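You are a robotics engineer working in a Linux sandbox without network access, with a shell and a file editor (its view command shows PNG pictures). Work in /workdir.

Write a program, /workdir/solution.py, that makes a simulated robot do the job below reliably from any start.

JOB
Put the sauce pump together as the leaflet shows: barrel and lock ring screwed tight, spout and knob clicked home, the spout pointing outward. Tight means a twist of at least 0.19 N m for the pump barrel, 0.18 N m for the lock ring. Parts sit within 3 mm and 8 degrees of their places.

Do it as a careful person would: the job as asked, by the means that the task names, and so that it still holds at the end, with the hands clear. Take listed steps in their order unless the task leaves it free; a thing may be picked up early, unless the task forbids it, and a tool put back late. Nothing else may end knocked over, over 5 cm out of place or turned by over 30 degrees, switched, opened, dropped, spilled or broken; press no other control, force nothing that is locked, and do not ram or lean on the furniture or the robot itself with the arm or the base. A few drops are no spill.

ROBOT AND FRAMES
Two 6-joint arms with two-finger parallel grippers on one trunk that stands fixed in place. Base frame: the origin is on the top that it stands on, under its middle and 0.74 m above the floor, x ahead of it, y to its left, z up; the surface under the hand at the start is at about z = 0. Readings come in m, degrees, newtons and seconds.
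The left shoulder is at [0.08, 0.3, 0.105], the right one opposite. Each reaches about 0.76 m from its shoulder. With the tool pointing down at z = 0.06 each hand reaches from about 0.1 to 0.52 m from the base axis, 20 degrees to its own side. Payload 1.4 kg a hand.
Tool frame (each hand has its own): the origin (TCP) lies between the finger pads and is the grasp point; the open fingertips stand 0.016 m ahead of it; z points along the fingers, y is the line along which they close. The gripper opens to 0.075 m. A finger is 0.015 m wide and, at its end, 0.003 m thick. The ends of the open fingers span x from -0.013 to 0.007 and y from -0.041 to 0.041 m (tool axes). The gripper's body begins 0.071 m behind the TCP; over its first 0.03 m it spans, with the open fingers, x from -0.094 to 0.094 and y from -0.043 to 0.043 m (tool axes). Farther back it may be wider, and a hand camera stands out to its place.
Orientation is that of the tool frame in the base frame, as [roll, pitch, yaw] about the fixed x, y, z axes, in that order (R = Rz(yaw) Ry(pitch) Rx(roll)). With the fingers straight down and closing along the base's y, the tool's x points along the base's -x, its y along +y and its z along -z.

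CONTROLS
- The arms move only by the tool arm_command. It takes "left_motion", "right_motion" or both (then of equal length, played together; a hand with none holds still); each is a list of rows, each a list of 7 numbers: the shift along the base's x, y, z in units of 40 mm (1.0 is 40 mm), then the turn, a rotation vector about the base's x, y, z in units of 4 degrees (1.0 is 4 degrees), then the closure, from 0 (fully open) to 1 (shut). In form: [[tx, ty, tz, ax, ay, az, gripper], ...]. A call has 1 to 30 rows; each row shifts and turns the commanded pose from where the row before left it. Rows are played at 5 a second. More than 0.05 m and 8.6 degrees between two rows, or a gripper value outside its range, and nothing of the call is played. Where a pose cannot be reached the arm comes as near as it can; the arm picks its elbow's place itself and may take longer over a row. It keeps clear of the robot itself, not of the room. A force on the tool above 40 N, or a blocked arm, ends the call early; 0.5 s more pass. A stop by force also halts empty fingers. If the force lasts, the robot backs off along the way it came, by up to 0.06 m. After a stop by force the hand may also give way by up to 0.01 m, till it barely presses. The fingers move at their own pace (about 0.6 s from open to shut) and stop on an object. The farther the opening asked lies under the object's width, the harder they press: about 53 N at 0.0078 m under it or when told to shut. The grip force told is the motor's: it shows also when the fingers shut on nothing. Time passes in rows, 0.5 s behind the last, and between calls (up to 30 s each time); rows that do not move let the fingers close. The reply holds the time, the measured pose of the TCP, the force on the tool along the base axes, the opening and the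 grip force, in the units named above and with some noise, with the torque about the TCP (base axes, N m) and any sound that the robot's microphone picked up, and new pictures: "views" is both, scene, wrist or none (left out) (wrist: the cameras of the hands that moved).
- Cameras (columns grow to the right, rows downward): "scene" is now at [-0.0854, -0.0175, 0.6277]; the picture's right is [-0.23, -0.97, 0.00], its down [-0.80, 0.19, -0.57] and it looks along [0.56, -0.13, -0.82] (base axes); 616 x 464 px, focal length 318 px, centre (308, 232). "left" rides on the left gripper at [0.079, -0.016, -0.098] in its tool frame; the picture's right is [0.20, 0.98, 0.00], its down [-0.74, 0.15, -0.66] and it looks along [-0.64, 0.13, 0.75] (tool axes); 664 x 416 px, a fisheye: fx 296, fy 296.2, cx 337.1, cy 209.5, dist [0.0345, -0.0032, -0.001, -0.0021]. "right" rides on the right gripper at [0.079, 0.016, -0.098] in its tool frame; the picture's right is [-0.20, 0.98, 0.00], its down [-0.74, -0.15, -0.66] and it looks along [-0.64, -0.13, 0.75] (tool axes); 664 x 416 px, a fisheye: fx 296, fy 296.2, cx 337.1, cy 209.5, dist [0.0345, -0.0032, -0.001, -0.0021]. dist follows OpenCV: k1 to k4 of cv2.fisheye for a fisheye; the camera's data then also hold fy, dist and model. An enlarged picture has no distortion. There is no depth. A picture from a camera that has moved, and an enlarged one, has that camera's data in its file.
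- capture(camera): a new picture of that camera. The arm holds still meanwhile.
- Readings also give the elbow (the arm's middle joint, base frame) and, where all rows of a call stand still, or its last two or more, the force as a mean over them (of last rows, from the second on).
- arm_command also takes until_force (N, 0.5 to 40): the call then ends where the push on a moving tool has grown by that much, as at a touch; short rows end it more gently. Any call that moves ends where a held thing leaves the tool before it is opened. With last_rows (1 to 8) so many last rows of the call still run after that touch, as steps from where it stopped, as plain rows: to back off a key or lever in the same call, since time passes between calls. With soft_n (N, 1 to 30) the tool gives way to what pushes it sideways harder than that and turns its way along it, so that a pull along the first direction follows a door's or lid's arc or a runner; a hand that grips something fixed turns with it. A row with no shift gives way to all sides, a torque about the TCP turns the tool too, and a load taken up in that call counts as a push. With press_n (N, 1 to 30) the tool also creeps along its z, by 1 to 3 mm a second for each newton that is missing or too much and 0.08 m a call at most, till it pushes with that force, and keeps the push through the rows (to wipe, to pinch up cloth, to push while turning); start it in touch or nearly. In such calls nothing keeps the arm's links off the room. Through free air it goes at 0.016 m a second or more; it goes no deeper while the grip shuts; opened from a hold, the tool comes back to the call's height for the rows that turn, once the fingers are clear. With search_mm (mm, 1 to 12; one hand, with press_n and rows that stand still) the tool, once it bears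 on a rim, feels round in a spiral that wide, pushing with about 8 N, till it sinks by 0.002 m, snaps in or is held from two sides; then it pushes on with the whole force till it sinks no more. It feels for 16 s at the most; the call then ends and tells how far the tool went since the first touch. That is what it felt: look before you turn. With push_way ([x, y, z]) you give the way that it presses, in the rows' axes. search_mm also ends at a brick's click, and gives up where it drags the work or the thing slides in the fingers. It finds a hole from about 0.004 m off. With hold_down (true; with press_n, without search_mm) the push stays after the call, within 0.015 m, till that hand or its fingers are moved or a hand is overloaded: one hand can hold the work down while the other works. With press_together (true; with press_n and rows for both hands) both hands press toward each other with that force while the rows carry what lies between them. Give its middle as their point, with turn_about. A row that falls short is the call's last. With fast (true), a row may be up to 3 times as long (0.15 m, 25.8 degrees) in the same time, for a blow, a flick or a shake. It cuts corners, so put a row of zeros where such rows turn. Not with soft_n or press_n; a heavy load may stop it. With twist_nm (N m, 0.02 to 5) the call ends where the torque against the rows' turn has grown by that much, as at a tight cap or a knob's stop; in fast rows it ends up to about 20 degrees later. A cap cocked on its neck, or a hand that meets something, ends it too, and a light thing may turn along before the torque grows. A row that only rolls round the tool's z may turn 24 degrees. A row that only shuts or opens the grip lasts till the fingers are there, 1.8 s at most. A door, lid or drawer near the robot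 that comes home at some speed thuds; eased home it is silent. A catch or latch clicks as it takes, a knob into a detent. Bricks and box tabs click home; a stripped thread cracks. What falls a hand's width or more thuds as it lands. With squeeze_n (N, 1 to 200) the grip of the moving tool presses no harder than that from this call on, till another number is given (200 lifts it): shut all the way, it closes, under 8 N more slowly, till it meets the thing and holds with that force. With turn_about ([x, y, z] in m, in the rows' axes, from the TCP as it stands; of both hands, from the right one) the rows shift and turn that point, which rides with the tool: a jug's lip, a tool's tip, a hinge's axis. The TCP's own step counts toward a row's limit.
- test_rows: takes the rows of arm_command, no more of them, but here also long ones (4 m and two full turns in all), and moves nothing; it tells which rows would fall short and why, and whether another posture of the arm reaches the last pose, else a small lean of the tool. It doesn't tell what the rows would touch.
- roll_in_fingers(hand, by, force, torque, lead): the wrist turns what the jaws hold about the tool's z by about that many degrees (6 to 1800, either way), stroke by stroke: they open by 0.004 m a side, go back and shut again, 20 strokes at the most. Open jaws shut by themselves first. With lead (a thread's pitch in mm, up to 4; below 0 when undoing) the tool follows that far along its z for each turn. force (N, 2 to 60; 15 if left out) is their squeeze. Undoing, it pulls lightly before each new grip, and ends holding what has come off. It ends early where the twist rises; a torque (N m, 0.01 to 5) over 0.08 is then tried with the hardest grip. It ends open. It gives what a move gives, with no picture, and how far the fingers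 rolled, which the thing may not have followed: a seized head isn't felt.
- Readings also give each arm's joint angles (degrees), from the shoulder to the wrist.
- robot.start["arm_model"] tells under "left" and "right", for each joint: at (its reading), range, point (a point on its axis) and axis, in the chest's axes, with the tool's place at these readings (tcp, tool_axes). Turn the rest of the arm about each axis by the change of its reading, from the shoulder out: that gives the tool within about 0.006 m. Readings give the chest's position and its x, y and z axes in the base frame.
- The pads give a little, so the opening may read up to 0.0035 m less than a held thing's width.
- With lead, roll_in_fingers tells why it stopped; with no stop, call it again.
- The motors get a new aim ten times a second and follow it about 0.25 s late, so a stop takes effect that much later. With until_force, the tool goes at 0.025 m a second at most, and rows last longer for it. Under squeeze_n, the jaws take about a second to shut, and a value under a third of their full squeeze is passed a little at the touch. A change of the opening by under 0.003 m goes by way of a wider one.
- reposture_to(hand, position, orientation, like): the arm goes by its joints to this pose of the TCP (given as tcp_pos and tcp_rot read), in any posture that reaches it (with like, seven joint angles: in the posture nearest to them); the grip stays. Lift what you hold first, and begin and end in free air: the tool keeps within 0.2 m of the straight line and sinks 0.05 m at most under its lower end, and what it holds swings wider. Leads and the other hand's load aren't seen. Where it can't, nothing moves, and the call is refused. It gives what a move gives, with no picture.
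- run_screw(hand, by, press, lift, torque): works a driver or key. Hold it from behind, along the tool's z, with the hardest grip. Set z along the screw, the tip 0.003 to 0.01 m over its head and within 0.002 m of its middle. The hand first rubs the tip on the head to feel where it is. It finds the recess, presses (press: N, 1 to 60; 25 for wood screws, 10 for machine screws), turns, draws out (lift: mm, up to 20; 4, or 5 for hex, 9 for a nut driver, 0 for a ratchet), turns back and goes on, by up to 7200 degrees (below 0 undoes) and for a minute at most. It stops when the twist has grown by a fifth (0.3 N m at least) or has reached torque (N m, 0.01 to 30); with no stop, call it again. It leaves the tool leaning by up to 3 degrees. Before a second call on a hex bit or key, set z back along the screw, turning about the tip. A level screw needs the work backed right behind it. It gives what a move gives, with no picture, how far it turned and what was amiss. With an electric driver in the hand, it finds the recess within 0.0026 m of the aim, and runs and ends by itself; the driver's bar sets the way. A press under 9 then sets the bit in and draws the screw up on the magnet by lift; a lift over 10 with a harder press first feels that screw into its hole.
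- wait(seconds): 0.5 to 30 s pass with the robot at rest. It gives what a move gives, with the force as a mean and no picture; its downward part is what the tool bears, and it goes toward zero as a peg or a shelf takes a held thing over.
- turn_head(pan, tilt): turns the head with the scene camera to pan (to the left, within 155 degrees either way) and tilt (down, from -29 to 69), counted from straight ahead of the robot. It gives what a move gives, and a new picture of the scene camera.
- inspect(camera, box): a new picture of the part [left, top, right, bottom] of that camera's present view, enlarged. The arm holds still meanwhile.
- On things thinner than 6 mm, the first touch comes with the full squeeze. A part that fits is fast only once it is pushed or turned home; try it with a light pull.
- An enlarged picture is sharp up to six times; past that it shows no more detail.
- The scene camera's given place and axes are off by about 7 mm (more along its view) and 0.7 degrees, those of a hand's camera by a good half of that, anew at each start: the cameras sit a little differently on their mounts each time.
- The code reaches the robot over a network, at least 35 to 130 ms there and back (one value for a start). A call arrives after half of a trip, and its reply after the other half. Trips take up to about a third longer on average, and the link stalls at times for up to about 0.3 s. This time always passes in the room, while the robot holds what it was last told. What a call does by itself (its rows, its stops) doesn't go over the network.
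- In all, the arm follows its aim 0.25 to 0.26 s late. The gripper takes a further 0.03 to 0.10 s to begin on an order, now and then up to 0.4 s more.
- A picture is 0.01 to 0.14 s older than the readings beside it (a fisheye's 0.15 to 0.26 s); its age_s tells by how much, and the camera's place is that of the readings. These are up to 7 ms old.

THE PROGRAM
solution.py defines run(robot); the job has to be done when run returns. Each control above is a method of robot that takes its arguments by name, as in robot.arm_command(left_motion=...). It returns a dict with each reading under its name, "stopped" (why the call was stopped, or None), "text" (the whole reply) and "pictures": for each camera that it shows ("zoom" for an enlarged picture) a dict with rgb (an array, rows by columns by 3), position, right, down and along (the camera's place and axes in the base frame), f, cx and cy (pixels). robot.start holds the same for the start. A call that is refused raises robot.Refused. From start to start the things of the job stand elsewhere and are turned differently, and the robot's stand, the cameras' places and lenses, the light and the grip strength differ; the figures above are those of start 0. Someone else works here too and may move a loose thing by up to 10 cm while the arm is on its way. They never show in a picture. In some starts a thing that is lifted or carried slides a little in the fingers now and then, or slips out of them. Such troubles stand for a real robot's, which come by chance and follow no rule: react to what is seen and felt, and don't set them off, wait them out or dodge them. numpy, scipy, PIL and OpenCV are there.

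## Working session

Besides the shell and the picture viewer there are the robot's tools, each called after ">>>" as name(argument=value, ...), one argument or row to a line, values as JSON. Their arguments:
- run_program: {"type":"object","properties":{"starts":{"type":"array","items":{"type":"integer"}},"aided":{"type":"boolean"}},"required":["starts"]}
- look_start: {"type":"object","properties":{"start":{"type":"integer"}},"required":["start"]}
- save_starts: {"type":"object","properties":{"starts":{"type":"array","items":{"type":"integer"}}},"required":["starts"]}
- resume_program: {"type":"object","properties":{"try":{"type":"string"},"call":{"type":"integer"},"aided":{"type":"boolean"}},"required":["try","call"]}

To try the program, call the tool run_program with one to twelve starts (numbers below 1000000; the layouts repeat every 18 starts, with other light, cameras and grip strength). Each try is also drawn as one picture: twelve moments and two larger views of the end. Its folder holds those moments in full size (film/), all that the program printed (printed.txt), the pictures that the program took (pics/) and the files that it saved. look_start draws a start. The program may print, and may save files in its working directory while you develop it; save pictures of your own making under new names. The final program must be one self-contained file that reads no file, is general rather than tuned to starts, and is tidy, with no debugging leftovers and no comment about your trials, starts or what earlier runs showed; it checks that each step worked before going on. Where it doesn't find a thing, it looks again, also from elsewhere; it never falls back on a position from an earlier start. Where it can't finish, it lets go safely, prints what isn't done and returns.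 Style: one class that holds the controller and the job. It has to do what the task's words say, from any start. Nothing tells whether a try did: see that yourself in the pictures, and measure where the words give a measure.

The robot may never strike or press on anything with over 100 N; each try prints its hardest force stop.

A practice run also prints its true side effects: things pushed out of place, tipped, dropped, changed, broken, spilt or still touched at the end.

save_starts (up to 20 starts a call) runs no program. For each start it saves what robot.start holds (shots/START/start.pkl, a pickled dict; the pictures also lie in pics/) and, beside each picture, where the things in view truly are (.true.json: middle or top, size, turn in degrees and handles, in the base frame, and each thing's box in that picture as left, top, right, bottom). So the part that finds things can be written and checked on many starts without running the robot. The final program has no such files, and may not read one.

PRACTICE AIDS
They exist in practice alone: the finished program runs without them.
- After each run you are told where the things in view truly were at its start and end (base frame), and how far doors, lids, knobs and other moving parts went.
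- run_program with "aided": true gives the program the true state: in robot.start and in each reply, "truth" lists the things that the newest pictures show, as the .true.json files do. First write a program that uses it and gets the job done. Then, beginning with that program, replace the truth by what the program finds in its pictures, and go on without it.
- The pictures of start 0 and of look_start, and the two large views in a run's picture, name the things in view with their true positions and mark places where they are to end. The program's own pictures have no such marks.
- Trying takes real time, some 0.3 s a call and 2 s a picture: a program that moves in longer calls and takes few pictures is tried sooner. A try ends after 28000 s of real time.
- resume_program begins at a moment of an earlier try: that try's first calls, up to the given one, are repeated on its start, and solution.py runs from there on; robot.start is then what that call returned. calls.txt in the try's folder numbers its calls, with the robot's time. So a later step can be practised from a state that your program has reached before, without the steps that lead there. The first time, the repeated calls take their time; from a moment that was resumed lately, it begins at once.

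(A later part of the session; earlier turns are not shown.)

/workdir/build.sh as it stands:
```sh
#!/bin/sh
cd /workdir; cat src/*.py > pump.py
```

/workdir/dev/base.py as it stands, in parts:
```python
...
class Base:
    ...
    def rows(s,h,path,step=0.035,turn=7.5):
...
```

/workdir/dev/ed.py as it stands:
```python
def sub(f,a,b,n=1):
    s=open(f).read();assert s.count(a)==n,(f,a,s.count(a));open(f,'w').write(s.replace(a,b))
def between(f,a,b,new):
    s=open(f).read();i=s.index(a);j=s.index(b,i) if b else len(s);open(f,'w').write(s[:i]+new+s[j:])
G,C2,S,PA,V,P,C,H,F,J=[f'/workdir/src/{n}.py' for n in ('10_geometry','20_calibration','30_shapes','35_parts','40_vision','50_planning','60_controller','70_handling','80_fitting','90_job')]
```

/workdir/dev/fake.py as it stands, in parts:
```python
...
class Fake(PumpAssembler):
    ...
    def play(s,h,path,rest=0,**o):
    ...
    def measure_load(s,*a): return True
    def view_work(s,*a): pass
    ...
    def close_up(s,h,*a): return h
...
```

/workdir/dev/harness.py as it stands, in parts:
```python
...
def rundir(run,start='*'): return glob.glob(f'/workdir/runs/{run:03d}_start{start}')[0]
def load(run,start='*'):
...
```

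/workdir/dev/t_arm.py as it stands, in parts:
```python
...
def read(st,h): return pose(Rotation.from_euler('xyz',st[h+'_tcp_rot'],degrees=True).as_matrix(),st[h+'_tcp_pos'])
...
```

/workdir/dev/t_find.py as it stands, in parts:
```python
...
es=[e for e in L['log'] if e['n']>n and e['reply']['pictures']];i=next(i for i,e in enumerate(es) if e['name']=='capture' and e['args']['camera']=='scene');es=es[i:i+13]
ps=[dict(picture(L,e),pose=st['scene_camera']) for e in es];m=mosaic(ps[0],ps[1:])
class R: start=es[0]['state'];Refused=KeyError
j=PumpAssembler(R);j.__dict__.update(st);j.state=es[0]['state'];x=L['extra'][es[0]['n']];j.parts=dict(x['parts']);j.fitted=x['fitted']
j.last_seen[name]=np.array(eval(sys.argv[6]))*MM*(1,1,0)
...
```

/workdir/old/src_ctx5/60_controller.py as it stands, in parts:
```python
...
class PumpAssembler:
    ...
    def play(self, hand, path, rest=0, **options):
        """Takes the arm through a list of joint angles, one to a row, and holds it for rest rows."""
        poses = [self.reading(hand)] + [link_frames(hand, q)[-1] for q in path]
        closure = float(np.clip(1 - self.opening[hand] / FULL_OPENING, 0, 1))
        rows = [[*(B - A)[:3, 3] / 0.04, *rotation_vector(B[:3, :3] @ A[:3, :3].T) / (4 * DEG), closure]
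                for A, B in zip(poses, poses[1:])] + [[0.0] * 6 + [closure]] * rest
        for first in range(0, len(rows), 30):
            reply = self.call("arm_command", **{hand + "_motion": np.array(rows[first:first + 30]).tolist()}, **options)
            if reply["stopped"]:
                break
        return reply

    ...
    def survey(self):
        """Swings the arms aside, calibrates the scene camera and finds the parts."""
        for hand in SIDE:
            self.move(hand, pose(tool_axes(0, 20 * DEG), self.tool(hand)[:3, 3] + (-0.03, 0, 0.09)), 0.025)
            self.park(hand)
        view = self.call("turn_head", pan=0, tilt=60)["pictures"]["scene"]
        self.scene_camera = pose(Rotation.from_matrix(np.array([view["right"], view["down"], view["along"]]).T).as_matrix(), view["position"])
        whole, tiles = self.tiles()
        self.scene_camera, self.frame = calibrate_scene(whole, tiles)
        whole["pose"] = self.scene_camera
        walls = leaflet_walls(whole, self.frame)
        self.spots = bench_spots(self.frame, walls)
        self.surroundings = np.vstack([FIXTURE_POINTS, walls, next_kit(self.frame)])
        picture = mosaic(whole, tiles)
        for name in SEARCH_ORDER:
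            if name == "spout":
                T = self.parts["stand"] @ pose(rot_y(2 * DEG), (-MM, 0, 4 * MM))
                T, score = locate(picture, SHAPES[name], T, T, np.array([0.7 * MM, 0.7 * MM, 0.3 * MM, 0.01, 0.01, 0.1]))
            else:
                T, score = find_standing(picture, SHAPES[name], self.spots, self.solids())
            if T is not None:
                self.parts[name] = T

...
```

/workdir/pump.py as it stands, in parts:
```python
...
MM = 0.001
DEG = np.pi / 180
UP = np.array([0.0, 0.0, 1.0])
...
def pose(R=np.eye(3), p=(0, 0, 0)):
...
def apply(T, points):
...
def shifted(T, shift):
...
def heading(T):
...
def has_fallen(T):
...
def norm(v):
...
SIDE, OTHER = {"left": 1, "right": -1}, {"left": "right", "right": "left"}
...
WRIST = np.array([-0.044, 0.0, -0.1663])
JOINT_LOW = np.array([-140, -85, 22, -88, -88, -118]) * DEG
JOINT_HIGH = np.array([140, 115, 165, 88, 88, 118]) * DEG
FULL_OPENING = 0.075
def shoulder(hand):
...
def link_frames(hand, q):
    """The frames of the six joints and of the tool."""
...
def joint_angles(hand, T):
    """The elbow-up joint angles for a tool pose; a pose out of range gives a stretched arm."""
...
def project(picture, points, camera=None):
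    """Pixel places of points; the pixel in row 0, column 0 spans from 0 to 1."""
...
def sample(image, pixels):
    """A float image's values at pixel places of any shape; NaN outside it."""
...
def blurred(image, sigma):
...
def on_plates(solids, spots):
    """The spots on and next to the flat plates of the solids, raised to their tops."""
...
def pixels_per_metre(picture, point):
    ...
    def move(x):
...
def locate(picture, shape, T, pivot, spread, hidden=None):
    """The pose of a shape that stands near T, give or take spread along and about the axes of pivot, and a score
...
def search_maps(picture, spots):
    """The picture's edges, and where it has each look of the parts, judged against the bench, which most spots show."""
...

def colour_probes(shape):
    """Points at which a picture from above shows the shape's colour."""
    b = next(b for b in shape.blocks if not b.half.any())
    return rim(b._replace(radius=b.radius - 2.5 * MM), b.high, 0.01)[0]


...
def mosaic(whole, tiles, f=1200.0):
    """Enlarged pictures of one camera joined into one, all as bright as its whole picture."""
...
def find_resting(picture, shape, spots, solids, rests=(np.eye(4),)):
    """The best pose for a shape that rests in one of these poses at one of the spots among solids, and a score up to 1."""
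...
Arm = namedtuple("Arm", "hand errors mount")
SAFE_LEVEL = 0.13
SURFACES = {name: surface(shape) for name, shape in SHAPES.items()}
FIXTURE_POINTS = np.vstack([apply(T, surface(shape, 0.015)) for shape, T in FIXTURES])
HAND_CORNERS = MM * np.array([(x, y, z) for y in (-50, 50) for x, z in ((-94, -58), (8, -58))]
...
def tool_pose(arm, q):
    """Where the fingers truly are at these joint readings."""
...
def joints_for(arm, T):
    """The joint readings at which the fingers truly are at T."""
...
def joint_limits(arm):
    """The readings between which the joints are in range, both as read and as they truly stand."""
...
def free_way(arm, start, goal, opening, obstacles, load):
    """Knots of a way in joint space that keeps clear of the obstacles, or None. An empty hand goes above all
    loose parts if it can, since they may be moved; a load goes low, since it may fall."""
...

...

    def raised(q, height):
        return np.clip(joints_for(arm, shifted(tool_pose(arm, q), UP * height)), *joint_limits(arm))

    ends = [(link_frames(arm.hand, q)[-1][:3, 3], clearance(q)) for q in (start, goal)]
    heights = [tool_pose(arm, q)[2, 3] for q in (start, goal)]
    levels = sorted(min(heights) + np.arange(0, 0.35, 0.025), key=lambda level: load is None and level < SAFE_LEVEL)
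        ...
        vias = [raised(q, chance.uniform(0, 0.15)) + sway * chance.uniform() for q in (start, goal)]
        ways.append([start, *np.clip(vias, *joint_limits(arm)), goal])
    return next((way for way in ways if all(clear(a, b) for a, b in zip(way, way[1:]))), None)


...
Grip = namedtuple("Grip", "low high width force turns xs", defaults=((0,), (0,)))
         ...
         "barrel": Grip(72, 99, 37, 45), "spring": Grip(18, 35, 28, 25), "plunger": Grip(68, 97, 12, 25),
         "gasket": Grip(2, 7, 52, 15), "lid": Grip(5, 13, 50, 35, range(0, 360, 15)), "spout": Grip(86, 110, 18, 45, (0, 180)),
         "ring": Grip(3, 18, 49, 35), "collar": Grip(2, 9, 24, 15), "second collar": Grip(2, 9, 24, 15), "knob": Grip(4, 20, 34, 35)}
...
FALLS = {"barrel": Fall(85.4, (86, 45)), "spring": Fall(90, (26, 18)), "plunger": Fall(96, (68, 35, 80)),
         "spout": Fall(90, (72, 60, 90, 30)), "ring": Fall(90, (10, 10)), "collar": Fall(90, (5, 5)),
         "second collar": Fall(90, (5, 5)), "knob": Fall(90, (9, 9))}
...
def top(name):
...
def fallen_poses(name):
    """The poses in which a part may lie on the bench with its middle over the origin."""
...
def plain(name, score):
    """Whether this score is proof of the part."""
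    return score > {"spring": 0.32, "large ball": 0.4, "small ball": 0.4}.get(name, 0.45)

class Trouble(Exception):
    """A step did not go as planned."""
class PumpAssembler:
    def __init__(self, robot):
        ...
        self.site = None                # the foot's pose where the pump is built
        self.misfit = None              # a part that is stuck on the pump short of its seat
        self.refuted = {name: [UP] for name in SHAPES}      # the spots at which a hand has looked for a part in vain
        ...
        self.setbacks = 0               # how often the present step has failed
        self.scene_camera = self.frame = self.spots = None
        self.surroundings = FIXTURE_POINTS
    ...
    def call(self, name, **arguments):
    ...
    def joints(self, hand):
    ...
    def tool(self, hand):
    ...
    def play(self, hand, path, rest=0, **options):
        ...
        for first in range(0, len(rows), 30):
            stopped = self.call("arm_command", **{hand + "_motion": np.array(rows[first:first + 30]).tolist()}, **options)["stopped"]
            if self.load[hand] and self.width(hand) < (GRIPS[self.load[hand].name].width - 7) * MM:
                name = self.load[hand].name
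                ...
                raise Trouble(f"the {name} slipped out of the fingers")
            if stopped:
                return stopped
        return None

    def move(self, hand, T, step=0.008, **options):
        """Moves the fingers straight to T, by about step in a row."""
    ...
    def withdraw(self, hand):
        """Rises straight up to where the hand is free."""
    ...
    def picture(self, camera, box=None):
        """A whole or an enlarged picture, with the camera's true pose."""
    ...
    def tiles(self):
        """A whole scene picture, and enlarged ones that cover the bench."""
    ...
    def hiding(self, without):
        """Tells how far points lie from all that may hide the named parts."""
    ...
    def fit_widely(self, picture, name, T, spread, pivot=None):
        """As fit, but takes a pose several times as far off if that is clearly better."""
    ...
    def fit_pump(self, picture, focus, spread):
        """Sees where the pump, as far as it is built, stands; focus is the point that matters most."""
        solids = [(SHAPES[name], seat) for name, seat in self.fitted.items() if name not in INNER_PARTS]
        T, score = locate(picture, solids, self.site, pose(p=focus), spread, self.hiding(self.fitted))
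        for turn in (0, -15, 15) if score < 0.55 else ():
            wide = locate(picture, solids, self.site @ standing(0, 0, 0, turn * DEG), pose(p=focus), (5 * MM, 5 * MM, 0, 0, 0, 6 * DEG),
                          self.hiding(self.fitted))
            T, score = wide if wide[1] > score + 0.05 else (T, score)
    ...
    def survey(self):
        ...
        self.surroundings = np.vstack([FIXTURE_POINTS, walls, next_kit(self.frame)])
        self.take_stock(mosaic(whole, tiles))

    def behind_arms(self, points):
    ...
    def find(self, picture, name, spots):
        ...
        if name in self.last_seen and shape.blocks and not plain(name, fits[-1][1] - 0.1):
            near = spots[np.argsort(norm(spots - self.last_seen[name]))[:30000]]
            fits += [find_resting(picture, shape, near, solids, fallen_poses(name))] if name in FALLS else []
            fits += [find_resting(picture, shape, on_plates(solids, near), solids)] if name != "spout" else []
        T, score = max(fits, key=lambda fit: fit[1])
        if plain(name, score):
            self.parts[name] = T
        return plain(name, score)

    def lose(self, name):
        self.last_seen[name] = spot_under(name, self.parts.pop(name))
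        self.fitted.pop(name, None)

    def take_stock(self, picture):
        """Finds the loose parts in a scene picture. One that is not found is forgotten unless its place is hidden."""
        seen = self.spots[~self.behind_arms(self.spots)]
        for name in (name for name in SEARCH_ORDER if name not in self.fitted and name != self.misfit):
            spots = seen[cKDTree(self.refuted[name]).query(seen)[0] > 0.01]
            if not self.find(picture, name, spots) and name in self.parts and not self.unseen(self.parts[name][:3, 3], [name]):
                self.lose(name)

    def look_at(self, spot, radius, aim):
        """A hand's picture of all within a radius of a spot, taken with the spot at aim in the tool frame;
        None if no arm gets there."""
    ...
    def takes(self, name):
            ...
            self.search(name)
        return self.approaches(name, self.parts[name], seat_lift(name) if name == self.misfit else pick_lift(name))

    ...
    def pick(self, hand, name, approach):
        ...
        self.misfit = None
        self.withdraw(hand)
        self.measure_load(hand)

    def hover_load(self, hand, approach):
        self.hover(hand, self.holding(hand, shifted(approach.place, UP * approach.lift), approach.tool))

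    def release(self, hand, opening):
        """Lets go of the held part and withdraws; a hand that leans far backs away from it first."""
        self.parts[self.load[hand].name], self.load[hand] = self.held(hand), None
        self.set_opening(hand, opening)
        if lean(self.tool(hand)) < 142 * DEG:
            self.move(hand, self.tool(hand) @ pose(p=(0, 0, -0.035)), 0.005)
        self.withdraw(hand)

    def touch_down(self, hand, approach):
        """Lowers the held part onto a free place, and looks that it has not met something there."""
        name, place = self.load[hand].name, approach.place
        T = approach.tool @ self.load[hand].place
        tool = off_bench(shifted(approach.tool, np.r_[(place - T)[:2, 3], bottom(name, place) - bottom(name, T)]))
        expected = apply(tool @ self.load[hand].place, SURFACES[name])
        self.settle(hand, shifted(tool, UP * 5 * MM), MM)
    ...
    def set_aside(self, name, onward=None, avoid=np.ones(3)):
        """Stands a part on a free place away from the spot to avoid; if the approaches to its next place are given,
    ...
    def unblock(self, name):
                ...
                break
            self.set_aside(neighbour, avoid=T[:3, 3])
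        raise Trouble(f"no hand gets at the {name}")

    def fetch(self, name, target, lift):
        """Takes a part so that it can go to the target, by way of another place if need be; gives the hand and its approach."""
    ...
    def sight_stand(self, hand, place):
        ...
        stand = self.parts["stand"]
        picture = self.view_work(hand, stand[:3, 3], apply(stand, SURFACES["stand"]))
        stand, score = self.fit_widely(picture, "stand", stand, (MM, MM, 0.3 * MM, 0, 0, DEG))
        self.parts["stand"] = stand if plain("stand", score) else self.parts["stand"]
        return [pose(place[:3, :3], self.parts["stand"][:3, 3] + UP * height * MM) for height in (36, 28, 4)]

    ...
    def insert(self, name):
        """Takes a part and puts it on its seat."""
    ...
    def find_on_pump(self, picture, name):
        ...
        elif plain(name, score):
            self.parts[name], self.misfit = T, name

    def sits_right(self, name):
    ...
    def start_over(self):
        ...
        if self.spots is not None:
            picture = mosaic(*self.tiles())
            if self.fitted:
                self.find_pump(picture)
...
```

```bash
cd /workdir && python3 - <<'EOF'
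import sys;sys.path.insert(0,'dev')
from ed import *
sub(G,"JOINT_LOW = np.array([-140, -85, 22, -88, -88, -118]) * DEG\nJOINT_HIGH = np.array([140, 115, 165, 88, 88, 118]) * DEG",
      "JOINT_LOW = np.array([-140, -85, 34, -88, -88, -118]) * DEG\nJOINT_HIGH = np.array([140, 115, 150, 88, 88, 118]) * DEG")
sub(P,'''    def raised(q, height):
        return np.clip(joints_for(arm, shifted(tool_pose(arm, q), UP * height)), *joint_limits(arm))

''','''    def raised(q, height):
        return np.clip(joints_for(arm, shifted(tool_pose(arm, q), UP * height)), *limits)

    limits = joint_limits(arm) + np.array([[4], [-4]]) * DEG
''')
sub(P,"*np.clip(vias, *joint_limits(arm)), goal]","*np.clip(vias, *limits), goal]")
sub(P,"Grip(5, 13, 50, 35, range(0, 360, 15))","Grip(5, 13, 50, 35, range(-120, 121, 15))")
# play / travel
sub(C,'''            stopped = self.call("arm_command", **{hand + "_motion": np.array(rows[first:first + 30]).tolist()}, **options)["stopped"]
''','''            reply = self.call("arm_command", **{hand + "_motion": np.array(rows[first:first + 30]).tolist()}, **options)
''')
sub(C,'''            if stopped:
                return stopped
        return None
''','''            if reply["stopped"] or "out of reach" in reply["text"]:
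                return reply["stopped"] or "out of reach"
        return None
''')
sub(C,'''        if stopped:
            raise Trouble(f"the {hand} arm was stopped on its way: {stopped}")
''','''        if stopped:
            self.play(hand, [], rest=3)
            if np.abs(self.joints(hand) - goal).max() > 3 * DEG:
                raise Trouble(f"the {hand} arm was stopped on its way: {stopped}")
''')
sub(C,'''        T, score = locate(picture, solids, self.site, pose(p=focus), spread, self.hiding(self.fitted))
''','''        T, score = locate(picture, solids, self.site, pose(p=focus), spread, self.hiding(self.fitted))
        if score == 0:
            return
''')
sub(C,'''"""Sees where the pump, as far as it is built, stands; focus is the point that matters most."""''',
'''"""Sees where the pump, as far as it is built, stands, unless it is hidden; focus is the point that matters most."""''')
# fallen search
sub(C,'''{"spring": 0.32, "large ball": 0.4, "small ball": 0.4}''','''{"spring": 0.32, "large ball": 0.4, "small ball": 0.4, "spout": 0.5}''')
sub(V,'''def colour_probes(shape):''','''def changed_spots(picture, spots):
    """The spots round which the picture has edges, but for those that it is known to have had before."""
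    fresh = np.maximum(norm(search_maps(picture, spots)[0]) - 1.3 * picture.get("edges before", 0), 0)
    fresh = blurred(fresh, 0.008 * pixels_per_metre(picture, spots.mean(0)))
    return spots[sample(fresh, project(picture, spots + UP * 0.008)) > 0.012]


def colour_probes(shape):''')
sub(C,'''            near = spots[np.argsort(norm(spots - self.last_seen[name]))[:30000]]
            fits += [find_resting(picture, shape, near, solids, fallen_poses(name))] if name in FALLS else []
            fits += [find_resting(picture, shape, on_plates(solids, near), solids)] if name != "spout" else []
''','''            spots = changed_spots(picture, spots)
            fits += [find_resting(picture, shape, spots, solids, fallen_poses(name))] if name in FALLS else []
            fits += [find_resting(picture, shape, on_plates(solids, spots), solids)] if name != "spout" else []
''')
sub(C,'''        self.take_stock(mosaic(whole, tiles))
''','''        picture = mosaic(whole, tiles)
        self.first_edges = norm(search_maps(picture, self.spots)[0])
        self.take_stock(picture)
''')
sub(C,"self.scene_camera = self.frame = self.spots = None","self.scene_camera = self.frame = self.spots = self.first_edges = None")
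sub(J,'''            picture = mosaic(*self.tiles())
''','''            picture = {**mosaic(*self.tiles()), "edges before": self.first_edges}
''')
sub(C,'''    def take_stock(self, picture):''','''    def refute(self, name):
        """Forgets a part, and does not trust the scene camera again if it shows it at that spot."""
        self.lose(name)
        self.refuted[name].append(self.last_seen[name])
        self.misfit = None

    def take_stock(self, picture):''')
sub(H,'''            self.lose(name)
            self.refuted[name].append(self.last_seen[name])
            self.misfit = None
            raise Trouble(f"the {name} is not where it was")''','''            self.refute(name)
            raise Trouble(f"the {name} is not where it was")''')
sub(H,'''            self.set_aside(neighbour, avoid=T[:3, 3])
        raise''','''            self.set_aside(neighbour, avoid=T[:3, 3])
        if has_fallen(T):
            self.refute(name)
        raise''')
# stand check
sub(H,'''        self.withdraw(hand)
        self.measure_load(hand)
''','''        self.withdraw(hand)
        if name == "spout" and not has_fallen(T) and norm((T - self.parts["stand"])[:2, 3]) < 0.01:
            self.shed_stand(hand)
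        self.measure_load(hand)

    def stand_rests(self, picture):
        """Sees whether and where the spout's stand rests on the bench."""
        T, score = self.fit_widely(picture, "stand", self.parts["stand"], (MM, MM, 0.3 * MM, 0, 0, DEG))
        self.parts["stand"] = T if plain("stand", score) else self.parts["stand"]
        return plain("stand", score)

    def shed_stand(self, hand):
        """The stand may cling to the spout that has been drawn from it; then both are put down again."""
        if self.setbacks < 4 and not self.stand_rests(self.close_up(hand, apply(self.parts["stand"], SURFACES["stand"]))):
            source = self.load[hand].source
            self.move(hand, source.tool, 1.5 * MM, until_force=8, rest=2)
            if (self.tool(hand) - source.tool)[2, 3] < 0.015:
                self.release(hand, source.opening)
            raise Trouble("the stand came along with the spout")
''')
sub(F,'''        picture = self.view_work(hand, stand[:3, 3], apply(stand, SURFACES["stand"]))
        stand, score = self.fit_widely(picture, "stand", stand, (MM, MM, 0.3 * MM, 0, 0, DEG))
        self.parts["stand"] = stand if plain("stand", score) else self.parts["stand"]
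''','''        self.stand_rests(self.view_work(hand, stand[:3, 3], apply(stand, SURFACES["stand"])))
''')
EOF
./build.sh; cat dev/fake.py | head -60; cat dev/full.py
```

```text
"""offline planning test: kinematic stand-in for the robot"""
import sys,time,pickle;sys.path[:0]=['/workdir','/workdir/dev']
from pump import *
np.set_printoptions(precision=2,suppress=True,linewidth=220)
class R: start={'stopped':None};Refused=KeyError
class Fake(PumpAssembler):
    def __init__(s,W,walls,fr):
        PumpAssembler.__init__(s,R);s.q={h:PARKED[h].copy() for h in SIDE};s.parts=dict(W);s.frame=fr;s.log=[];s.rows=0
        s.surroundings=np.vstack([FIXTURE_POINTS,walls,next_kit(fr)]);s.name=None
    def reading(s,h): return link_frames(h,s.q[h])[-1]
    def width(s,h): return s.opening[h] or GRIPS[s.name].width*MM
    def play(s,h,path,rest=0,**o):
        s.rows+=len(path)
        for q in path:
            if joint_room(s.arms[h],q)<-.3*DEG: s.log.append(f'!limit {s.name} {q/DEG}');break
        if path: s.q[h]=path[-1]
        s.state={'stopped':'twist' if 'twist_nm' in o and s.fitted[s.name][2,3]<SEATS[s.name].home*MM+.3*MM else None}
    def measure(s,h,n,T): return T
    def measure_load(s,*a): return True
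    def view_work(s,*a): pass
    def fit(s,p,n,T,*a): return T,1
    def fit_pump(s,*a): pass
    def fit_pump(s,*a): s.place_pump(s.site)
    def see_pump(s):
        for h in SIDE: s.park(h)
        s.place_pump(s.site)
    def close_up(s,h,*a): return h
    def sits_right(s,n): s.see_pump();return True
    def search(s,n):
        s.parts[n]=standing(.45,.25);s.log.append('search '+n)
    def pick(s,h,n,a):
        s.name=n;s.log.append(f'{n[:8]}:{h[0]}{180-lean(a.tool)/DEG:.0f}/{a.merit:.1f}');PumpAssembler.pick(s,h,n,a)
    def hover_load(s,h,a):
        s.log[-1]+=f'>{a.merit:.1f}';PumpAssembler.hover_load(s,h,a)
    def set_down(s,h,a):
        PumpAssembler.set_down(s,h,a);s.log[-1]+=f' ASIDE{a.place[:2,3]}t{180-lean(a.tool)/DEG:.0f}/{a.merit:.1f}'
    def sweep(s,h,n,t):
        r=PumpAssembler.sweep(s,h,n,t);s.best=max(s.best,r[1]);return r
    def screw(s,n):
        s.name=n;s.best=0;PumpAssembler.screw(s,n);s.log.append(f'screw{s.best}')
def test(k,W,walls,fr,arms=None):
    j=Fake(W,walls,fr);t=time.process_time()
    if arms: j.arms=arms;j.surroundings=walls
    try:
        j.lay_foot();j.log.append(f'SITE{j.site[:2,3]}{heading(j.site)/DEG:.0f}')
        for n in SEATS: j.install(n)
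    except Trouble as e: j.log.append(f'TROUBLE {e}')
    print(k,f'cpu{time.process_time()-t:.0f} rows{j.rows}',' | '.join(j.log),flush=True)
if __name__=='__main__':
    from harness import rundir
    for k in sys.argv[1:]:
        if '/' in k:
            st=pickle.load(open(rundir(*map(int,k.split('/')))+'/cp_lay_foot.pkl','rb'))[1];test(k,st['parts'],st['surroundings'],st['frame'],st['arms'])
        else: test(k,*pickle.load(open(f'/workdir/tmp/world{k}.pkl','rb')))
import sys; sys.path.insert(0,'/workdir/dev')
from rig import *
def run(robot): guarded(Rig(robot))
```

```bash
cd /workdir && grep -n "misfit" src/*.py | cut -c1-150 && python3 - <<'EOF'
import sys;sys.path.insert(0,'dev')
from ed import *
sub(C,"self.misfit = None              # a part that is stuck on the pump short of its seat","self.misfits = set()            # the parts that are stuck on the pump short of their seats")
sub(C,"        self.refuted[name].append(self.last_seen[name])\n        self.misfit = None\n","        self.refuted[name].append(self.last_seen[name])\n")
sub(C,"        self.fitted.pop(name, None)\n","        self.fitted.pop(name, None)\n        self.misfits.discard(name)\n")
sub(C,"if name not in self.fitted and name != self.misfit)","if name not in {*self.fitted, *self.misfits})")
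sub(H,"if name == self.misfit else","if name in self.misfits else")
sub(H,"        self.misfit = None\n","        self.misfits.discard(name)\n")
sub(J,"            self.parts[name], self.misfit = T, name\n","            self.parts[name] = T\n            self.misfits.add(name)\n")
EOF
./build.sh; (python3 dev/fake.py 39/100 39/101 39/102 39/103 39/104 39/105 39/106 39/107 39/108 > tmp/f1.txt 2>&1 &) ; timeout 570 python3 dev/fake.py 39/109 39/110 39/111 40/202 40/203 40/204 40/205 41/206 41/207 > tmp/f2.txt 2>&1; cat tmp/f1.txt tmp/f2.txt | sed 's/large ba/LB/;s/small ba/SB/' | cut -c1-520
```

```text
src/60_controller.py:39:        self.misfit = None              # a part that is stuck on the pump short of its seat
src/60_controller.py:338:        self.misfit = None
src/60_controller.py:343:        for name in (name for name in SEARCH_ORDER if name not in self.fitted and name != self.misfit):
src/70_handling.py:16:        return self.approaches(name, self.parts[name], seat_lift(name) if name == self.misfit else pick_lift(name))
src/70_handling.py:65:        self.misfit = None
src/90_job.py:51:        """Looks for a part at all heights over its seat. It is a misfit there, unless it rests on its thread."""
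src/90_job.py:62:            self.parts[name], self.misfit = T, name
39/100 cpu58 rows3346 barrel:l0/2.9 ASIDE[0.3  0.18]t0/2.9 | foot:r0/1.9 ASIDE[ 0.27 -0.24]t0/2.5 | foot:r0/2.7 ASIDE[0.16 0.06]t0/2.7 | SITE[0.16 0.06]70 | LB:r10/2.7>1.7 | SB:r15/3.0>1.9 | barrel:l10/3.0>3.0 | screw180 | spring:l10/3.0>2.4 | plunger:l20/2.7>2.8 | gasket:l15/2.8>1.6 | lid:r20/2.4>1.5 | spout:r28/2.8>3.0 | ring:r20/2.3>1.4 | screw180 | collar:l30/3.0>2.1 | second c:l20/3.0>2.1 | knob:r20/2.8>2.7
39/101 cpu30 rows3086 foot:l0/2.8 ASIDE[ 0.16 -0.04]t0/3.0 | SITE[ 0.16 -0.04]110 | LB:r0/2.5>1.8 | SB:l0/2.9>1.9 | barrel:l15/3.0>3.0 | screw180 | spring:l15/3.0>2.6 | plunger:r20/3.0>2.9 | gasket:l20/3.0>1.9 | lid:l20/2.6>1.0 | spout:r18/2.8>2.4 | ring:r15/2.5>2.4 | screw180 | collar:r15/3.0>2.0 | second c:r30/2.8>1.3 | knob:r20/3.0>2.9
39/102 cpu31 rows3056 second c:l0/3.0 ASIDE[0.3  0.24]t0/2.8 | foot:l0/2.7 ASIDE[0.26 0.02]t0/2.8 | SITE[0.26 0.02]70 | LB:r0/2.5>1.7 | SB:l0/3.0>1.9 | barrel:l10/3.0>3.0 | screw180 | spring:r15/3.0>2.5 | plunger:l20/2.7>2.8 | gasket:l20/3.0>1.8 | lid:r20/2.5>1.9 | spout:r28/2.8>2.9 | ring:r30/2.9>2.4 | screw170 | collar:r20/2.3>2.1 | second c:l15/3.0>1.8 | knob:l20/3.0>2.9
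39/103 cpu34 rows3011 foot:l20/2.9 ASIDE[0.26 0.06]t20/2.8 | SITE[0.26 0.06]110 | LB:r0/3.0>1.5 | SB:l0/3.0>1.8 | barrel:l10/2.8>2.8 | screw180 | spring:l15/2.8>2.5 | plunger:l20/3.0>2.6 | gasket:l20/3.0>1.8 | lid:r20/2.8>2.0 | spout:r28/2.8>2.1 | ring:r20/3.0>2.4 | screw150 | collar:r20/3.0>1.1 | second c:r20/3.0>2.0 | knob:r30/2.9>2.9
39/104 cpu35 rows3155 spring:l0/3.0 ASIDE[0.24 0.09]t0/3.0 | foot:r30/2.6 ASIDE[ 0.2  -0.04]t30/2.8 | SITE[ 0.2  -0.04]90 | LB:r0/2.8>1.8 | SB:r0/2.9>1.8 | barrel:l10/3.0>2.8 | screw180 | spring:r10/2.9>2.4 | plunger:l20/2.4>2.7 | gasket:l20/2.7>1.8 | lid:l20/2.5>0.8 | spout:r18/2.8>2.6 | ring:l20/3.0>2.4 | screw180 | collar:r10/2.7>1.4 | second c:r15/3.0>1.9 | knob:r15/2.9>2.4
39/105 cpu5 rows141 search second collar | foot:r0/3.0 ASIDE[0.22 0.  ]t0/2.6 | SITE[0.22 0.  ]90 | TROUBLE no hand gets at the LBll
39/106 cpu37 rows3273 ring:l0/3.0 ASIDE[0.33 0.15]t0/3.0 | foot:l0/2.6 ASIDE[0.42 0.09]t0/2.6 | foot:l0/2.6 ASIDE[ 0.18 -0.04]t0/2.9 | SITE[ 0.18 -0.04]90 | LB:r0/2.9>1.7 | SB:r0/2.1>1.8 | barrel:l10/3.0>2.9 | screw180 | spring:l10/2.9>2.1 | plunger:r20/3.0>2.9 | gasket:r20/2.7>1.8 | lid:r15/2.9>1.8 | spout:r18/3.0>2.7 | ring:l20/3.0>2.4 | screw180 | collar:l30/3.0>2.0 | second c:r20/2.8>1.2 | knob:r20/3.0>2.9
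39/107 cpu27 rows3011 barrel:l10/3.0 ASIDE[0.36 0.18]t10/3.0 | foot:l0/2.2 ASIDE[ 0.26 -0.02]t0/2.9 | SITE[ 0.26 -0.02]90 | LB:l0/3.0>1.8 | SB:l0/3.0>1.8 | barrel:l10/3.0>2.8 | screw180 | spring:r15/3.0>2.5 | plunger:r20/3.0>2.8 | gasket:l20/2.8>1.9 | lid:l20/2.3>0.9 | spout:r28/2.7>2.7 | ring:r30/3.0>2.4 | screw170 | collar:l20/3.0>2.1 | second c:l30/3.0>2.1 | knob:r20/3.0>2.8
39/108 cpu41 rows3135 foot:r0/3.0 ASIDE[0.18 0.09]t0/2.7 | foot:r0/2.6 ASIDE[0.18 0.02]t0/2.8 | SITE[0.18 0.02]90 | LB:r0/3.0>1.8 | SB:r0/2.9>1.6 | barrel:l10/3.0>3.0 | screw180 | spring:l20/3.0>2.5 | plunger:l20/3.0>2.9 | gasket:l15/3.0>1.7 | lid:l20/2.3>1.1 | spout:r18/2.8>2.4 | ring:r20/2.9>2.5 | screw180 | collar:r15/3.0>1.8 | second c:r15/3.0>1.9 | knob:r20/2.6>2.9
39/109 cpu43 rows3149 foot:r0/1.8 ASIDE[0.24 0.03]t0/2.7 | foot:l0/2.7 ASIDE[ 0.16 -0.06]t0/2.9 | SITE[ 0.16 -0.06]70 | LB:r10/3.0>1.7 | SB:r0/3.0>1.9 | barrel:l10/3.0>2.9 | screw180 | spring:l15/3.0>2.5 | plunger:l20/3.0>2.7 | gasket:l20/2.2>1.9 | lid:l20/2.5>0.8 | spout:r28/3.0>2.9 | ring:r15/2.7>2.0 | screw170 | collar:l20/2.9>2.1 | second c:r20/3.0>2.0 | knob:l20/3.0>2.7
39/110 cpu39 rows3117 foot:l0/2.9 ASIDE[0.3  0.12]t0/2.6 | foot:l0/2.6 ASIDE[0.18 0.02]t0/2.9 | SITE[0.18 0.02]90 | LB:r0/3.0>1.7 | SB:l0/3.0>1.9 | barrel:l10/2.9>3.0 | screw180 | spring:l10/2.9>2.3 | plunger:l20/3.0>2.9 | gasket:l15/3.0>1.6 | lid:r20/2.8>2.1 | spout:r18/2.9>2.4 | ring:r20/3.0>2.4 | screw180 | collar:r15/2.7>1.8 | second c:l10/2.7>1.4 | knob:r20/3.0>2.9
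39/111 cpu34 rows3164 gasket:r0/3.0 ASIDE[ 0.21 -0.15]t0/3.0 | foot:l0/2.4 ASIDE[ 0.16 -0.06]t0/3.0 | SITE[ 0.16 -0.06]110 | LB:r0/3.0>1.8 | SB:l0/3.0>1.9 | barrel:l10/2.9>2.8 | screw180 | spring:r10/3.0>2.4 | plunger:l20/3.0>2.7 | gasket:l20/2.8>1.9 | lid:l30/2.6>1.4 | spout:r18/2.8>2.4 | ring:l15/3.0>2.0 | screw180 | collar:l20/2.9>2.1 | second c:r15/2.8>2.0 | knob:r20/2.9>2.9
40/202 cpu36 rows3142 collar:r0/3.0 ASIDE[ 0.36 -0.09]t0/2.6 | second c:l0/3.0 ASIDE[0.21 0.15]t0/3.0 | SITE[ 0.25 -0.01]73 | LB:r10/2.0>1.5 | SB:r0/2.6>1.5 | barrel:l10/3.0>2.9 | screw180 | spring:r15/3.0>2.5 | plunger:l20/3.0>2.7 | gasket:r20/2.6>1.9 | lid:l20/1.6>0.8 | spout:r18/2.8>2.3 | ring:r15/2.5>2.1 | screw170 | collar:r20/2.9>2.1 | second c:r15/3.0>1.8 | knob:r20/2.8>2.8
40/203 cpu30 rows3077 search SBll | collar:r0/3.0 ASIDE[ 0.24 -0.15]t0/3.0 | foot:l0/2.6 ASIDE[0.22 0.  ]t0/2.9 | SITE[0.22 0.  ]90 | LB:l0/2.9>1.8 | small ba:l0/3.0>1.9 | barrel:l10/3.0>3.0 | screw180 | spring:l15/3.0>2.5 | plunger:l20/3.0>2.9 | gasket:r15/2.7>1.4 | lid:l20/2.5>1.1 | spout:r28/2.8>2.8 | ring:l20/3.0>2.4 | screw180 | collar:l15/2.8>1.8 | second c:l20/2.8>2.1 | knob:r15/2.9>2.2
40/204 cpu30 rows2967 foot:r0/2.7 ASIDE[0.24 0.  ]t0/2.9 | SITE[0.24 0.  ]90 | LB:r0/2.9>1.8 | SB:r0/3.0>1.5 | barrel:l10/3.0>2.9 | screw180 | spring:r15/3.0>2.5 | plunger:r20/3.0>2.9 | gasket:l20/2.7>1.9 | lid:r20/2.6>2.1 | spout:r28/2.8>2.8 | ring:l20/3.0>2.5 | screw180 | collar:r15/2.7>1.8 | second c:r20/3.0>2.1 | knob:l20/3.0>2.7
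40/205 cpu37 rows3090 foot:r0/2.8 ASIDE[0.22 0.  ]t0/2.9 | SITE[0.22 0.  ]90 | LB:r0/3.0>1.8 | SB:r0/3.0>1.6 | barrel:l10/3.0>3.0 | screw180 | spring:l15/3.0>2.5 | plunger:r20/3.0>2.9 | gasket:r20/3.0>1.9 | lid:r0/2.5 ASIDE[ 0.33 -0.09]t0/2.8 | lid:r20/2.9>2.2 | spout:r18/2.8>2.3 | ring:r20/3.0>2.5 | screw180 | collar:r15/3.0>1.9 | second c:r15/2.1>1.9 | knob:l20/2.9>2.9
41/206 cpu42 rows3287 search SBll | collar:r0/3.0 ASIDE[ 0.24 -0.18]t0/2.9 | foot:l0/2.9 ASIDE[0.27 0.15]t0/2.6 | foot:r30/3.0 ASIDE[ 0.2  -0.04]t30/2.7 | SITE[ 0.2  -0.04]90 | ring:r0/2.8 ASIDE[ 0.18 -0.21]t0/2.7 | LB:r0/2.9>1.8 | small ba:l0/2.9>1.8 | barrel:l10/3.0>2.9 | screw180 | spring:r15/3.0>2.5 | plunger:r20/3.0>2.7 | gasket:r20/3.0>1.9 | lid:l20/2.5>0.7 | spout:r18/3.0>2.3 | ring:l20/2.9>2.4 | screw170 | collar:r15/3.0>1.7 | second c:r20/3.0>2.1 | knob:r20/1.8>2.7
41/207 cpu42 rows3042 foot:r0/2.9 ASIDE[0.22 0.  ]t0/2.9 | SITE[0.22 0.  ]90 | LB:r0/2.9>1.8 | SB:l0/2.9>1.8 | barrel:l10/3.0>2.9 | screw180 | spring:r20/2.2>1.9 | plunger:l20/3.0>2.7 | gasket:l20/3.0>1.9 | lid:l20/2.3>0.8 | spout:r28/2.9>2.8 | ring:r20/2.7>2.5 | screw180 | collar:l20/2.9>2.1 | second c:r20/3.0>2.1 | knob:r20/2.9>2.9
```

```bash
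cd /workdir && grep -n "TROUBLE\|PICK" runs/039_start105/log.txt | head -12 | cut -c1-170; python3 - <<'EOF'
import sys;sys.path[:0]=['/workdir','/workdir/dev']
from harness import *
from pump import *
np.set_printoptions(precision=0,suppress=True,linewidth=200)
st=pickle.load(open(rundir(39,105)+'/cp_lay_foot.pkl','rb'))[1]
for n,T in st['parts'].items(): print(n,T[:2,3]*1e3,round(heading(T)/DEG),end='; ')
EOF
python3 dev/shot.py 39/105
```

```text
44:[151] PICK foot right tilt 0 merit 3.0 at [ 367.19 -207.93]
52:[175] PICK large ball left tilt 40 merit 1.5 at [ 139.74 -264.55]
62:[207] PICK small ball right tilt 0 merit 3.0 at [ 200.12 -154.35]
72:[239] PICK barrel left tilt 10 merit 3.0 at [119.82 120.72]
115:[372] PICK spring left tilt 15 merit 3.0 at [281.62 110.49]
128:[408] PICK plunger left tilt 20 merit 3.0 at [421.92 118.95]
143:[439] PICK gasket right tilt 10 merit 3.0 at [316.98  13.13]
158:[468] PICK lid right tilt 20 merit 1.5 at [424.37 -19.84]
175:[500] PICK spout right tilt 28 merit 3.0 at [ 364.88 -341.15]
192:[530] PICK ring left tilt 20 merit 3.0 at [ 287.32 -179.84]
247:[688] PICK collar right tilt 15 merit 3.0 at [ 302.29 -454.97]
263:[718] PICK second collar right tilt 15 merit 2.8 at [ 137.22 -422.82]
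lid [424. -20.] -99; stand [ 366. -342.] -5; spout [ 365. -341.] -5; barrel [120. 121.] 0; foot [ 367. -208.] 9; plunger [422. 119.] 0; gasket [317.  13.] 0; knob [ 434. -440.] 0; ring [ 287. -180.] 0; collar [ 302. -455.] 0; spring [282. 110.] -157; large ball [ 140. -265.] 0; small ball [ 200. -154.] 0; 
```

View /workdir/tmp/a.png

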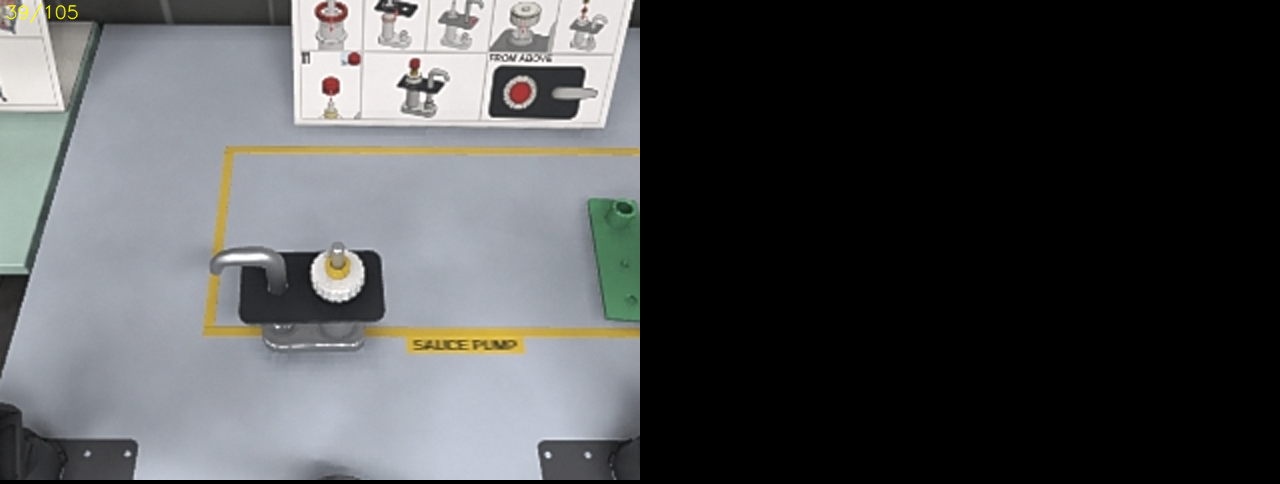

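```bash
cd /workdir && python3 - <<'EOF' 2>&1 | cut -c1-250 | head -60
import sys;sys.path[:0]=['/workdir','/workdir/dev']
from harness import *
from pump import *
np.set_printoptions(precision=0,suppress=True,linewidth=200)
import glob
for d in sorted(glob.glob('runs/03[5-9]_*')+glob.glob('runs/04*')):
    try: L=pickle.load(open(d+'/log.pkl','rb'))
    except Exception: continue
    out=[];last=-99
    for e in L['log']:
        if e['name']!='arm_command': continue
        h='left' if 'left_motion' in e['args'] else 'right';r=e['reply']
        T=pose(Rotation.from_euler("xyz",r[h+"_tcp_rot"],degrees=True).as_matrix(),r[h+"_tcp_pos"]);q=joint_angles(h,T)
        if (q[2]>146*DEG or q[2]<36*DEG) and ('squeeze_n' in e['args'] or 'itself' in r['text'] or 'body' in r['text'] or r['stopped']) and e['n']-last>10:
            last=e['n'];F=link_frames(h,q);print(d[5:],e['n'],h[0],q/DEG,'pitch joint',(F[3][:3,3]-shoulder(h))*1e3,'tcp',T[:3,3]*1e3,'body' in r['text'],str(r['stopped'])[:30])
EOF
python3 - <<'EOF'
import sys;sys.path[:0]=['/workdir','/workdir/dev']
from harness import *
import pump,glob
from pump import *
np.set_printoptions(precision=0,suppress=True,linewidth=200)
near=[]
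for d in sorted(glob.glob('/workdir/runs/039_*')+glob.glob('/workdir/runs/04*')):
    try: st=pickle.load(open(d+'/cp_lay_foot.pkl','rb'))[1]
    except Exception: continue
    near+=[(round(min(norm(T[:2,3]-shoulder(h)[:2]) for h in SIDE)*1e3),n,tuple((T[:2,3]*1e3).astype(int).tolist())) for n,T in st['parts'].items()]
print(sorted(near)[:14])
EOF
```

```text
036_start1 404 l [ 16. -29. 149.  40. -10. -32.] pitch joint [130.  38. 160.] tcp [234. 358.  25.] False None
036_start4 151 r [ -8. -27. 149.  55.   0.  34.] pitch joint [138. -20. 158.] tcp [ 180. -294.   21.] False None
037_start11 767 r [-37. -36. 152.  55.   9.  36.] pitch joint [ 90. -67. 160.] tcp [ 151. -368.   21.] False None
037_start12 750 r [ 12. -26. 148.  39.   8.  25.] pitch joint [140.  30. 156.] tcp [ 240. -267.   20.] False None
037_start13 793 r [ -5. -27. 148.  45.   6.  32.] pitch joint [139. -13. 160.] tcp [ 224. -309.   22.] False None
037_start16 227 r [ 52. -22. 146.  54.  -3.  39.] pitch joint [ 96. 123. 158.] tcp [ 111. -175.   23.] False None
037_start16 742 r [ 18. -35. 151.  49.   6.  34.] pitch joint [110.  37. 162.] tcp [ 192. -248.   23.] False None
037_start16 771 r [-30. -35. 151.  49.   6.  31.] pitch joint [100. -59. 162.] tcp [ 185. -368.   24.] False None
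037_start7 733 r [ -7. -26. 147.  44.   6.  22.] pitch joint [145. -17. 160.] tcp [ 225. -320.   21.] False None
037_start7 763 r [ 88. -27. 148.  39.   9.  27.] pitch joint [  4. 143. 161.] tcp [  71. -113.   26.] False None
039_start101 670 r [-36. -36. 152.  56.   9.  37.] pitch joint [ 90. -64. 161.] tcp [ 152. -366.   21.] False None
039_start102 678 r [ 12. -26. 148.  39.   8.  25.] pitch joint [141.  30. 157.] tcp [ 240. -267.   20.] False None
039_start103 105 r [ 48. -26. 147.  53. -10. -54.] pitch joint [ 97. 109. 163.] tcp [ 161. -193.   23.] False None
039_start103 648 r [ -3. -34. 152.  43.   8.  33.] pitch joint [117.  -6. 158.] tcp [ 221. -309.   22.] False None
039_start105 726 r [-58. -33. 151.  48.  11.  28.] pitch joint [  62. -102.  160.] tcp [ 126. -427.   22.] False None
039_start105 761 r [-55. -36. 152.  45.  14.  31.] pitch joint [ 65. -91. 160.] tcp [ 134. -436.   24.] False None
039_start106 228 r [ 52. -22. 146.  54.  -3.  39.] pitch joint [ 97. 123. 157.] tcp [ 112. -175.   22.] False None
039_start106 690 r [ 18. -35. 151.  49.   6.  34.] pitch joint [110.  35. 161.] tcp [ 193. -250.   23.] False None
039_start106 718 r [-30. -35. 151.  49.   6.  31.] pitch joint [ 99. -57. 163.] tcp [ 185. -367.   24.] False None
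039_start109 439 l [ 16. -29. 150.  39. -10. -32.] pitch joint [128.  37. 158.] tcp [232. 357.  23.] False None
040_start202 148 r [ -9. -27. 149.  55.   0.  33.] pitch joint [138. -21. 158.] tcp [ 179. -294.   21.] False None
040_start204 874 r [ 50. -36. 151.  50.  15.  49.] pitch joint [ 71.  85. 164.] tcp [ 164. -194.   27.] False None
041_start206 795 l [-36.  53.  22.  73. -12. -85.] pitch joint [ 368. -263.  280.] tcp [526. -45. 174.] False stopped in row 29 (left hand):
041_start206 841 l [-36.  52.  24.  72. -11. -87.] pitch joint [ 365. -266.  279.] tcp [522. -49. 174.] False stopped in row 29 (left hand):
041_start207 372 r [ 79. -21. 149.  21.   0.   5.] pitch joint [ 30. 153. 145.] tcp [103. -62.  21.] False None
041_start207 383 r [116.  -9. 148.  61.  54. -64.] pitch joint [-82. 165. 113.] tcp [ 150. -126.   94.] True None
041_start207 422 r [ 80. -31. 152.  20.   2.   5.] pitch joint [ 23. 124. 151.] tcp [105. -61.  42.] True None
041_start208 621 r [-15. -40. 150.  60.  13.  42.] pitch joint [ 99. -26. 176.] tcp [ 167. -336.   36.] True None
041_start208 803 r [ 35. -38. 153.  52.  17.  46.] pitch joint [ 86.  60. 159.] tcp [ 176. -240.   21.] False None
041_start211 148 r [ 49. -25. 147.  52. -10. -53.] pitch joint [ 97. 112. 162.] tcp [ 162. -190.   22.] False None
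041_start211 326 l [-89.  -8. 146.  53. -33.  75.] pitch joint [   2. -190.  120.] tcp [188. 157.  40.] False None
041_start211 339 l [-25. -52. 151.  30.   3.   0.] pitch joint [ 57. -27. 182.] tcp [258. 199. 102.] True None
[(87, 'large ball', (139, -264)), (117, 'second collar', (156, -365)), (117, 'second collar', (156, -365)), (118, 'ring', (171, -337)), (118, 'ring', (171, -337)), (121, 'large ball', (180, -293)), (125, 'plunger', (182, 325)), (129, 'small ball', (120, -185)), (133, 'collar', (178, -241)), (133, 'collar', (178, -241)), (133, 'gasket', (166, 219)), (141, 'second collar', (184, -365)), (144, 'collar', (197, -256)), (145, 'foot', (177, -215))]
```

```bash
cd /workdir && python3 - <<'EOF'
import sys;sys.path.insert(0,'dev')
from ed import *
sub(G,"[-140, -85, 34, -88, -88, -118]","[-140, -85, 25, -88, -88, -118]")
sub(G,"[140, 115, 150, 88, 88, 118]","[140, 115, 165, 88, 88, 118]")
sub(P,"    limits = joint_limits(arm) + np.array([[4], [-4]]) * DEG\n","    limits = joint_limits(arm) + KNOT_MARGINS\n")
sub(P,"SAFE_LEVEL = 0.13\n","SAFE_LEVEL = 0.13\nKNOT_MARGINS = np.array([[4, 4, 13, 4, 4, 4], [-4, -4, -15, -4, -4, -4]]) * DEG      # a stretched arm misreads forces\n")
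EOF
./build.sh; (python3 dev/fake.py 39/105 > tmp/f1.txt 2>&1 &) ; timeout 570 python3 dev/fake.py 40/204 > tmp/f2.txt 2>&1; sleep 10; cat tmp/f1.txt tmp/f2.txt | sed 's/large ba/LB/;s/small ba/SB/' | cut -c1-520
python3 - <<'EOF'
import re
s=open('/workdir/dev/t_find.py').read()
s=s.replace("m=mosaic(ps[0],ps[1:])","m=mosaic(ps[0],ps[1:])\nfrom t_fresh import mos\nm['edges before']=norm(search_maps(mos(L,0)[0],st['spots'])[0])")
open('/workdir/dev/t_find.py','w').write(s)
EOF
(python3 dev/t_find.py 41 209 spout 597 spout "(360,-193,0)" | head -6 > tmp/f1.txt 2>&1 &); python3 dev/t_find.py 41 210 spout 727 spout "(332,19,0)" | head -6; sleep 5; cat tmp/f1.txt;  python3 dev/t_find.py 41 211 barrel 250 barrel "(200,100,0)" | head -6;  python3 dev/t_find.py 41 207 spring 345 spring "(100,0,0)" | head -6
```

```text
39/105 cpu37 rows3001 search second collar | foot:r0/3.0 ASIDE[0.22 0.  ]t0/2.6 | SITE[0.22 0.  ]90 | LB:l40/1.3>1.5 | SB:r0/3.0>1.6 | barrel:l10/3.0>2.9 | screw180 | spring:l15/3.0>2.5 | plunger:l20/3.0>2.8 | gasket:r10/3.0>1.0 | lid:r20/1.5>1.1 | spout:r28/3.0>2.8 | ring:r20/3.0>2.4 | screw180 | collar:r15/3.0>1.8 | second c:l20/3.0>2.1 | knob:r20/3.0>2.9
40/204 cpu38 rows2967 foot:r0/2.7 ASIDE[0.24 0.  ]t0/2.9 | SITE[0.24 0.  ]90 | LB:r0/2.9>1.8 | SB:r0/3.0>1.5 | barrel:l10/3.0>2.9 | screw180 | spring:r15/3.0>2.5 | plunger:r20/3.0>2.9 | gasket:l20/2.7>1.9 | lid:r20/2.6>2.1 | spout:r28/2.8>2.8 | ring:l20/3.0>2.5 | screw180 | collar:r15/2.7>1.8 | second c:r20/3.0>2.1 | knob:l20/3.0>2.7
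14665 True 0.59 (array([495. , 284.3,   9.8]), -92, 90) 25.7
True
0.39 [492.  220.    9.8] -90 90
0.35 [492.  216.    9.8] -90 90
0.32 [492.  234.    9.8] 90 90
0.3 [482.  -62.    9.8] 90 90
15474 True 0.43 (array([352.4,  38.9,   9.7]), -37, 90) 31.0
False
0.34 [404.    0.    9.8] -35 90
0.3 [404.    0.    9.8] -40 90
0.25 [ 330.  -334.     9.8] 180 90
0.25 [ 494.  -280.     9.8] -90 90
145850 False 0.34 (array([211.7, -79.6,   0. ]), 0, 0) 4.6
8754 True 0.52 (array([183.3, 102.1,  19.5]), -168, 86) 10.8
3290 False 0.19 (array([197.3,  96.1,  17.8]), 0, 3) 0.9
True
0.35 [138.1  92.   23.3] -170 85
0.34 [136.1  94.   23.3] -165 85
130543 False 0.21 (array([ 359.9, -143.2,    0. ]), 86, 0) 2.3
6439 True 0.44 (array([111. , -28.7,  13.8]), -105, 90) 3.9
3387 False 0.32 (array([211.3,  57.5,  20. ]), 88, 9) 0.2
True
0.37 [102.  -46.   17.8] 0 0
0.36 [ 356.  -142.    17.8] 0 0
```

```bash
cd /workdir && python3 dev/t_find.py 41 210 spout 727 spout "(332,19,0)" | head -1; cp tmp/a.png tmp/b.png; python3 dev/t_find.py 41 209 spout 597 spout "(360,-193,0)" | head -1; cp tmp/a.png tmp/c.png; python3 dev/t_fresh.py 41/210/727/365/59 41/211/789/400/-250; python3 -c "
import cv2,numpy as np
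a,b,c=[cv2.imread('tmp/%s.png'%k) for k in 'abc'];top=np.hstack([cv2.resize(x,(560,560)) for x in (b,c)]);top=np.pad(top,((0,0),(0,a.shape[1]-top.shape[1]),(0,0)));cv2.imwrite('tmp/a.png',np.vstack([top,a]))"
```

```text
14665 True 0.59 (array([495. , 284.3,   9.8]), -92, 90) 27.7
15474 True 0.43 (array([352.4,  38.9,   9.7]), -37, 90) 29.2
41/210/727/365/59 at true [0.05604718] [(0.01, 22522), (0.02, 18508), (0.03, 15833), (0.05, 11892)] 146533
41/211/789/400/-250 at true [0.07184533] [(0.01, 27448), (0.02, 20581), (0.03, 18060), (0.05, 14703)] 160568
```

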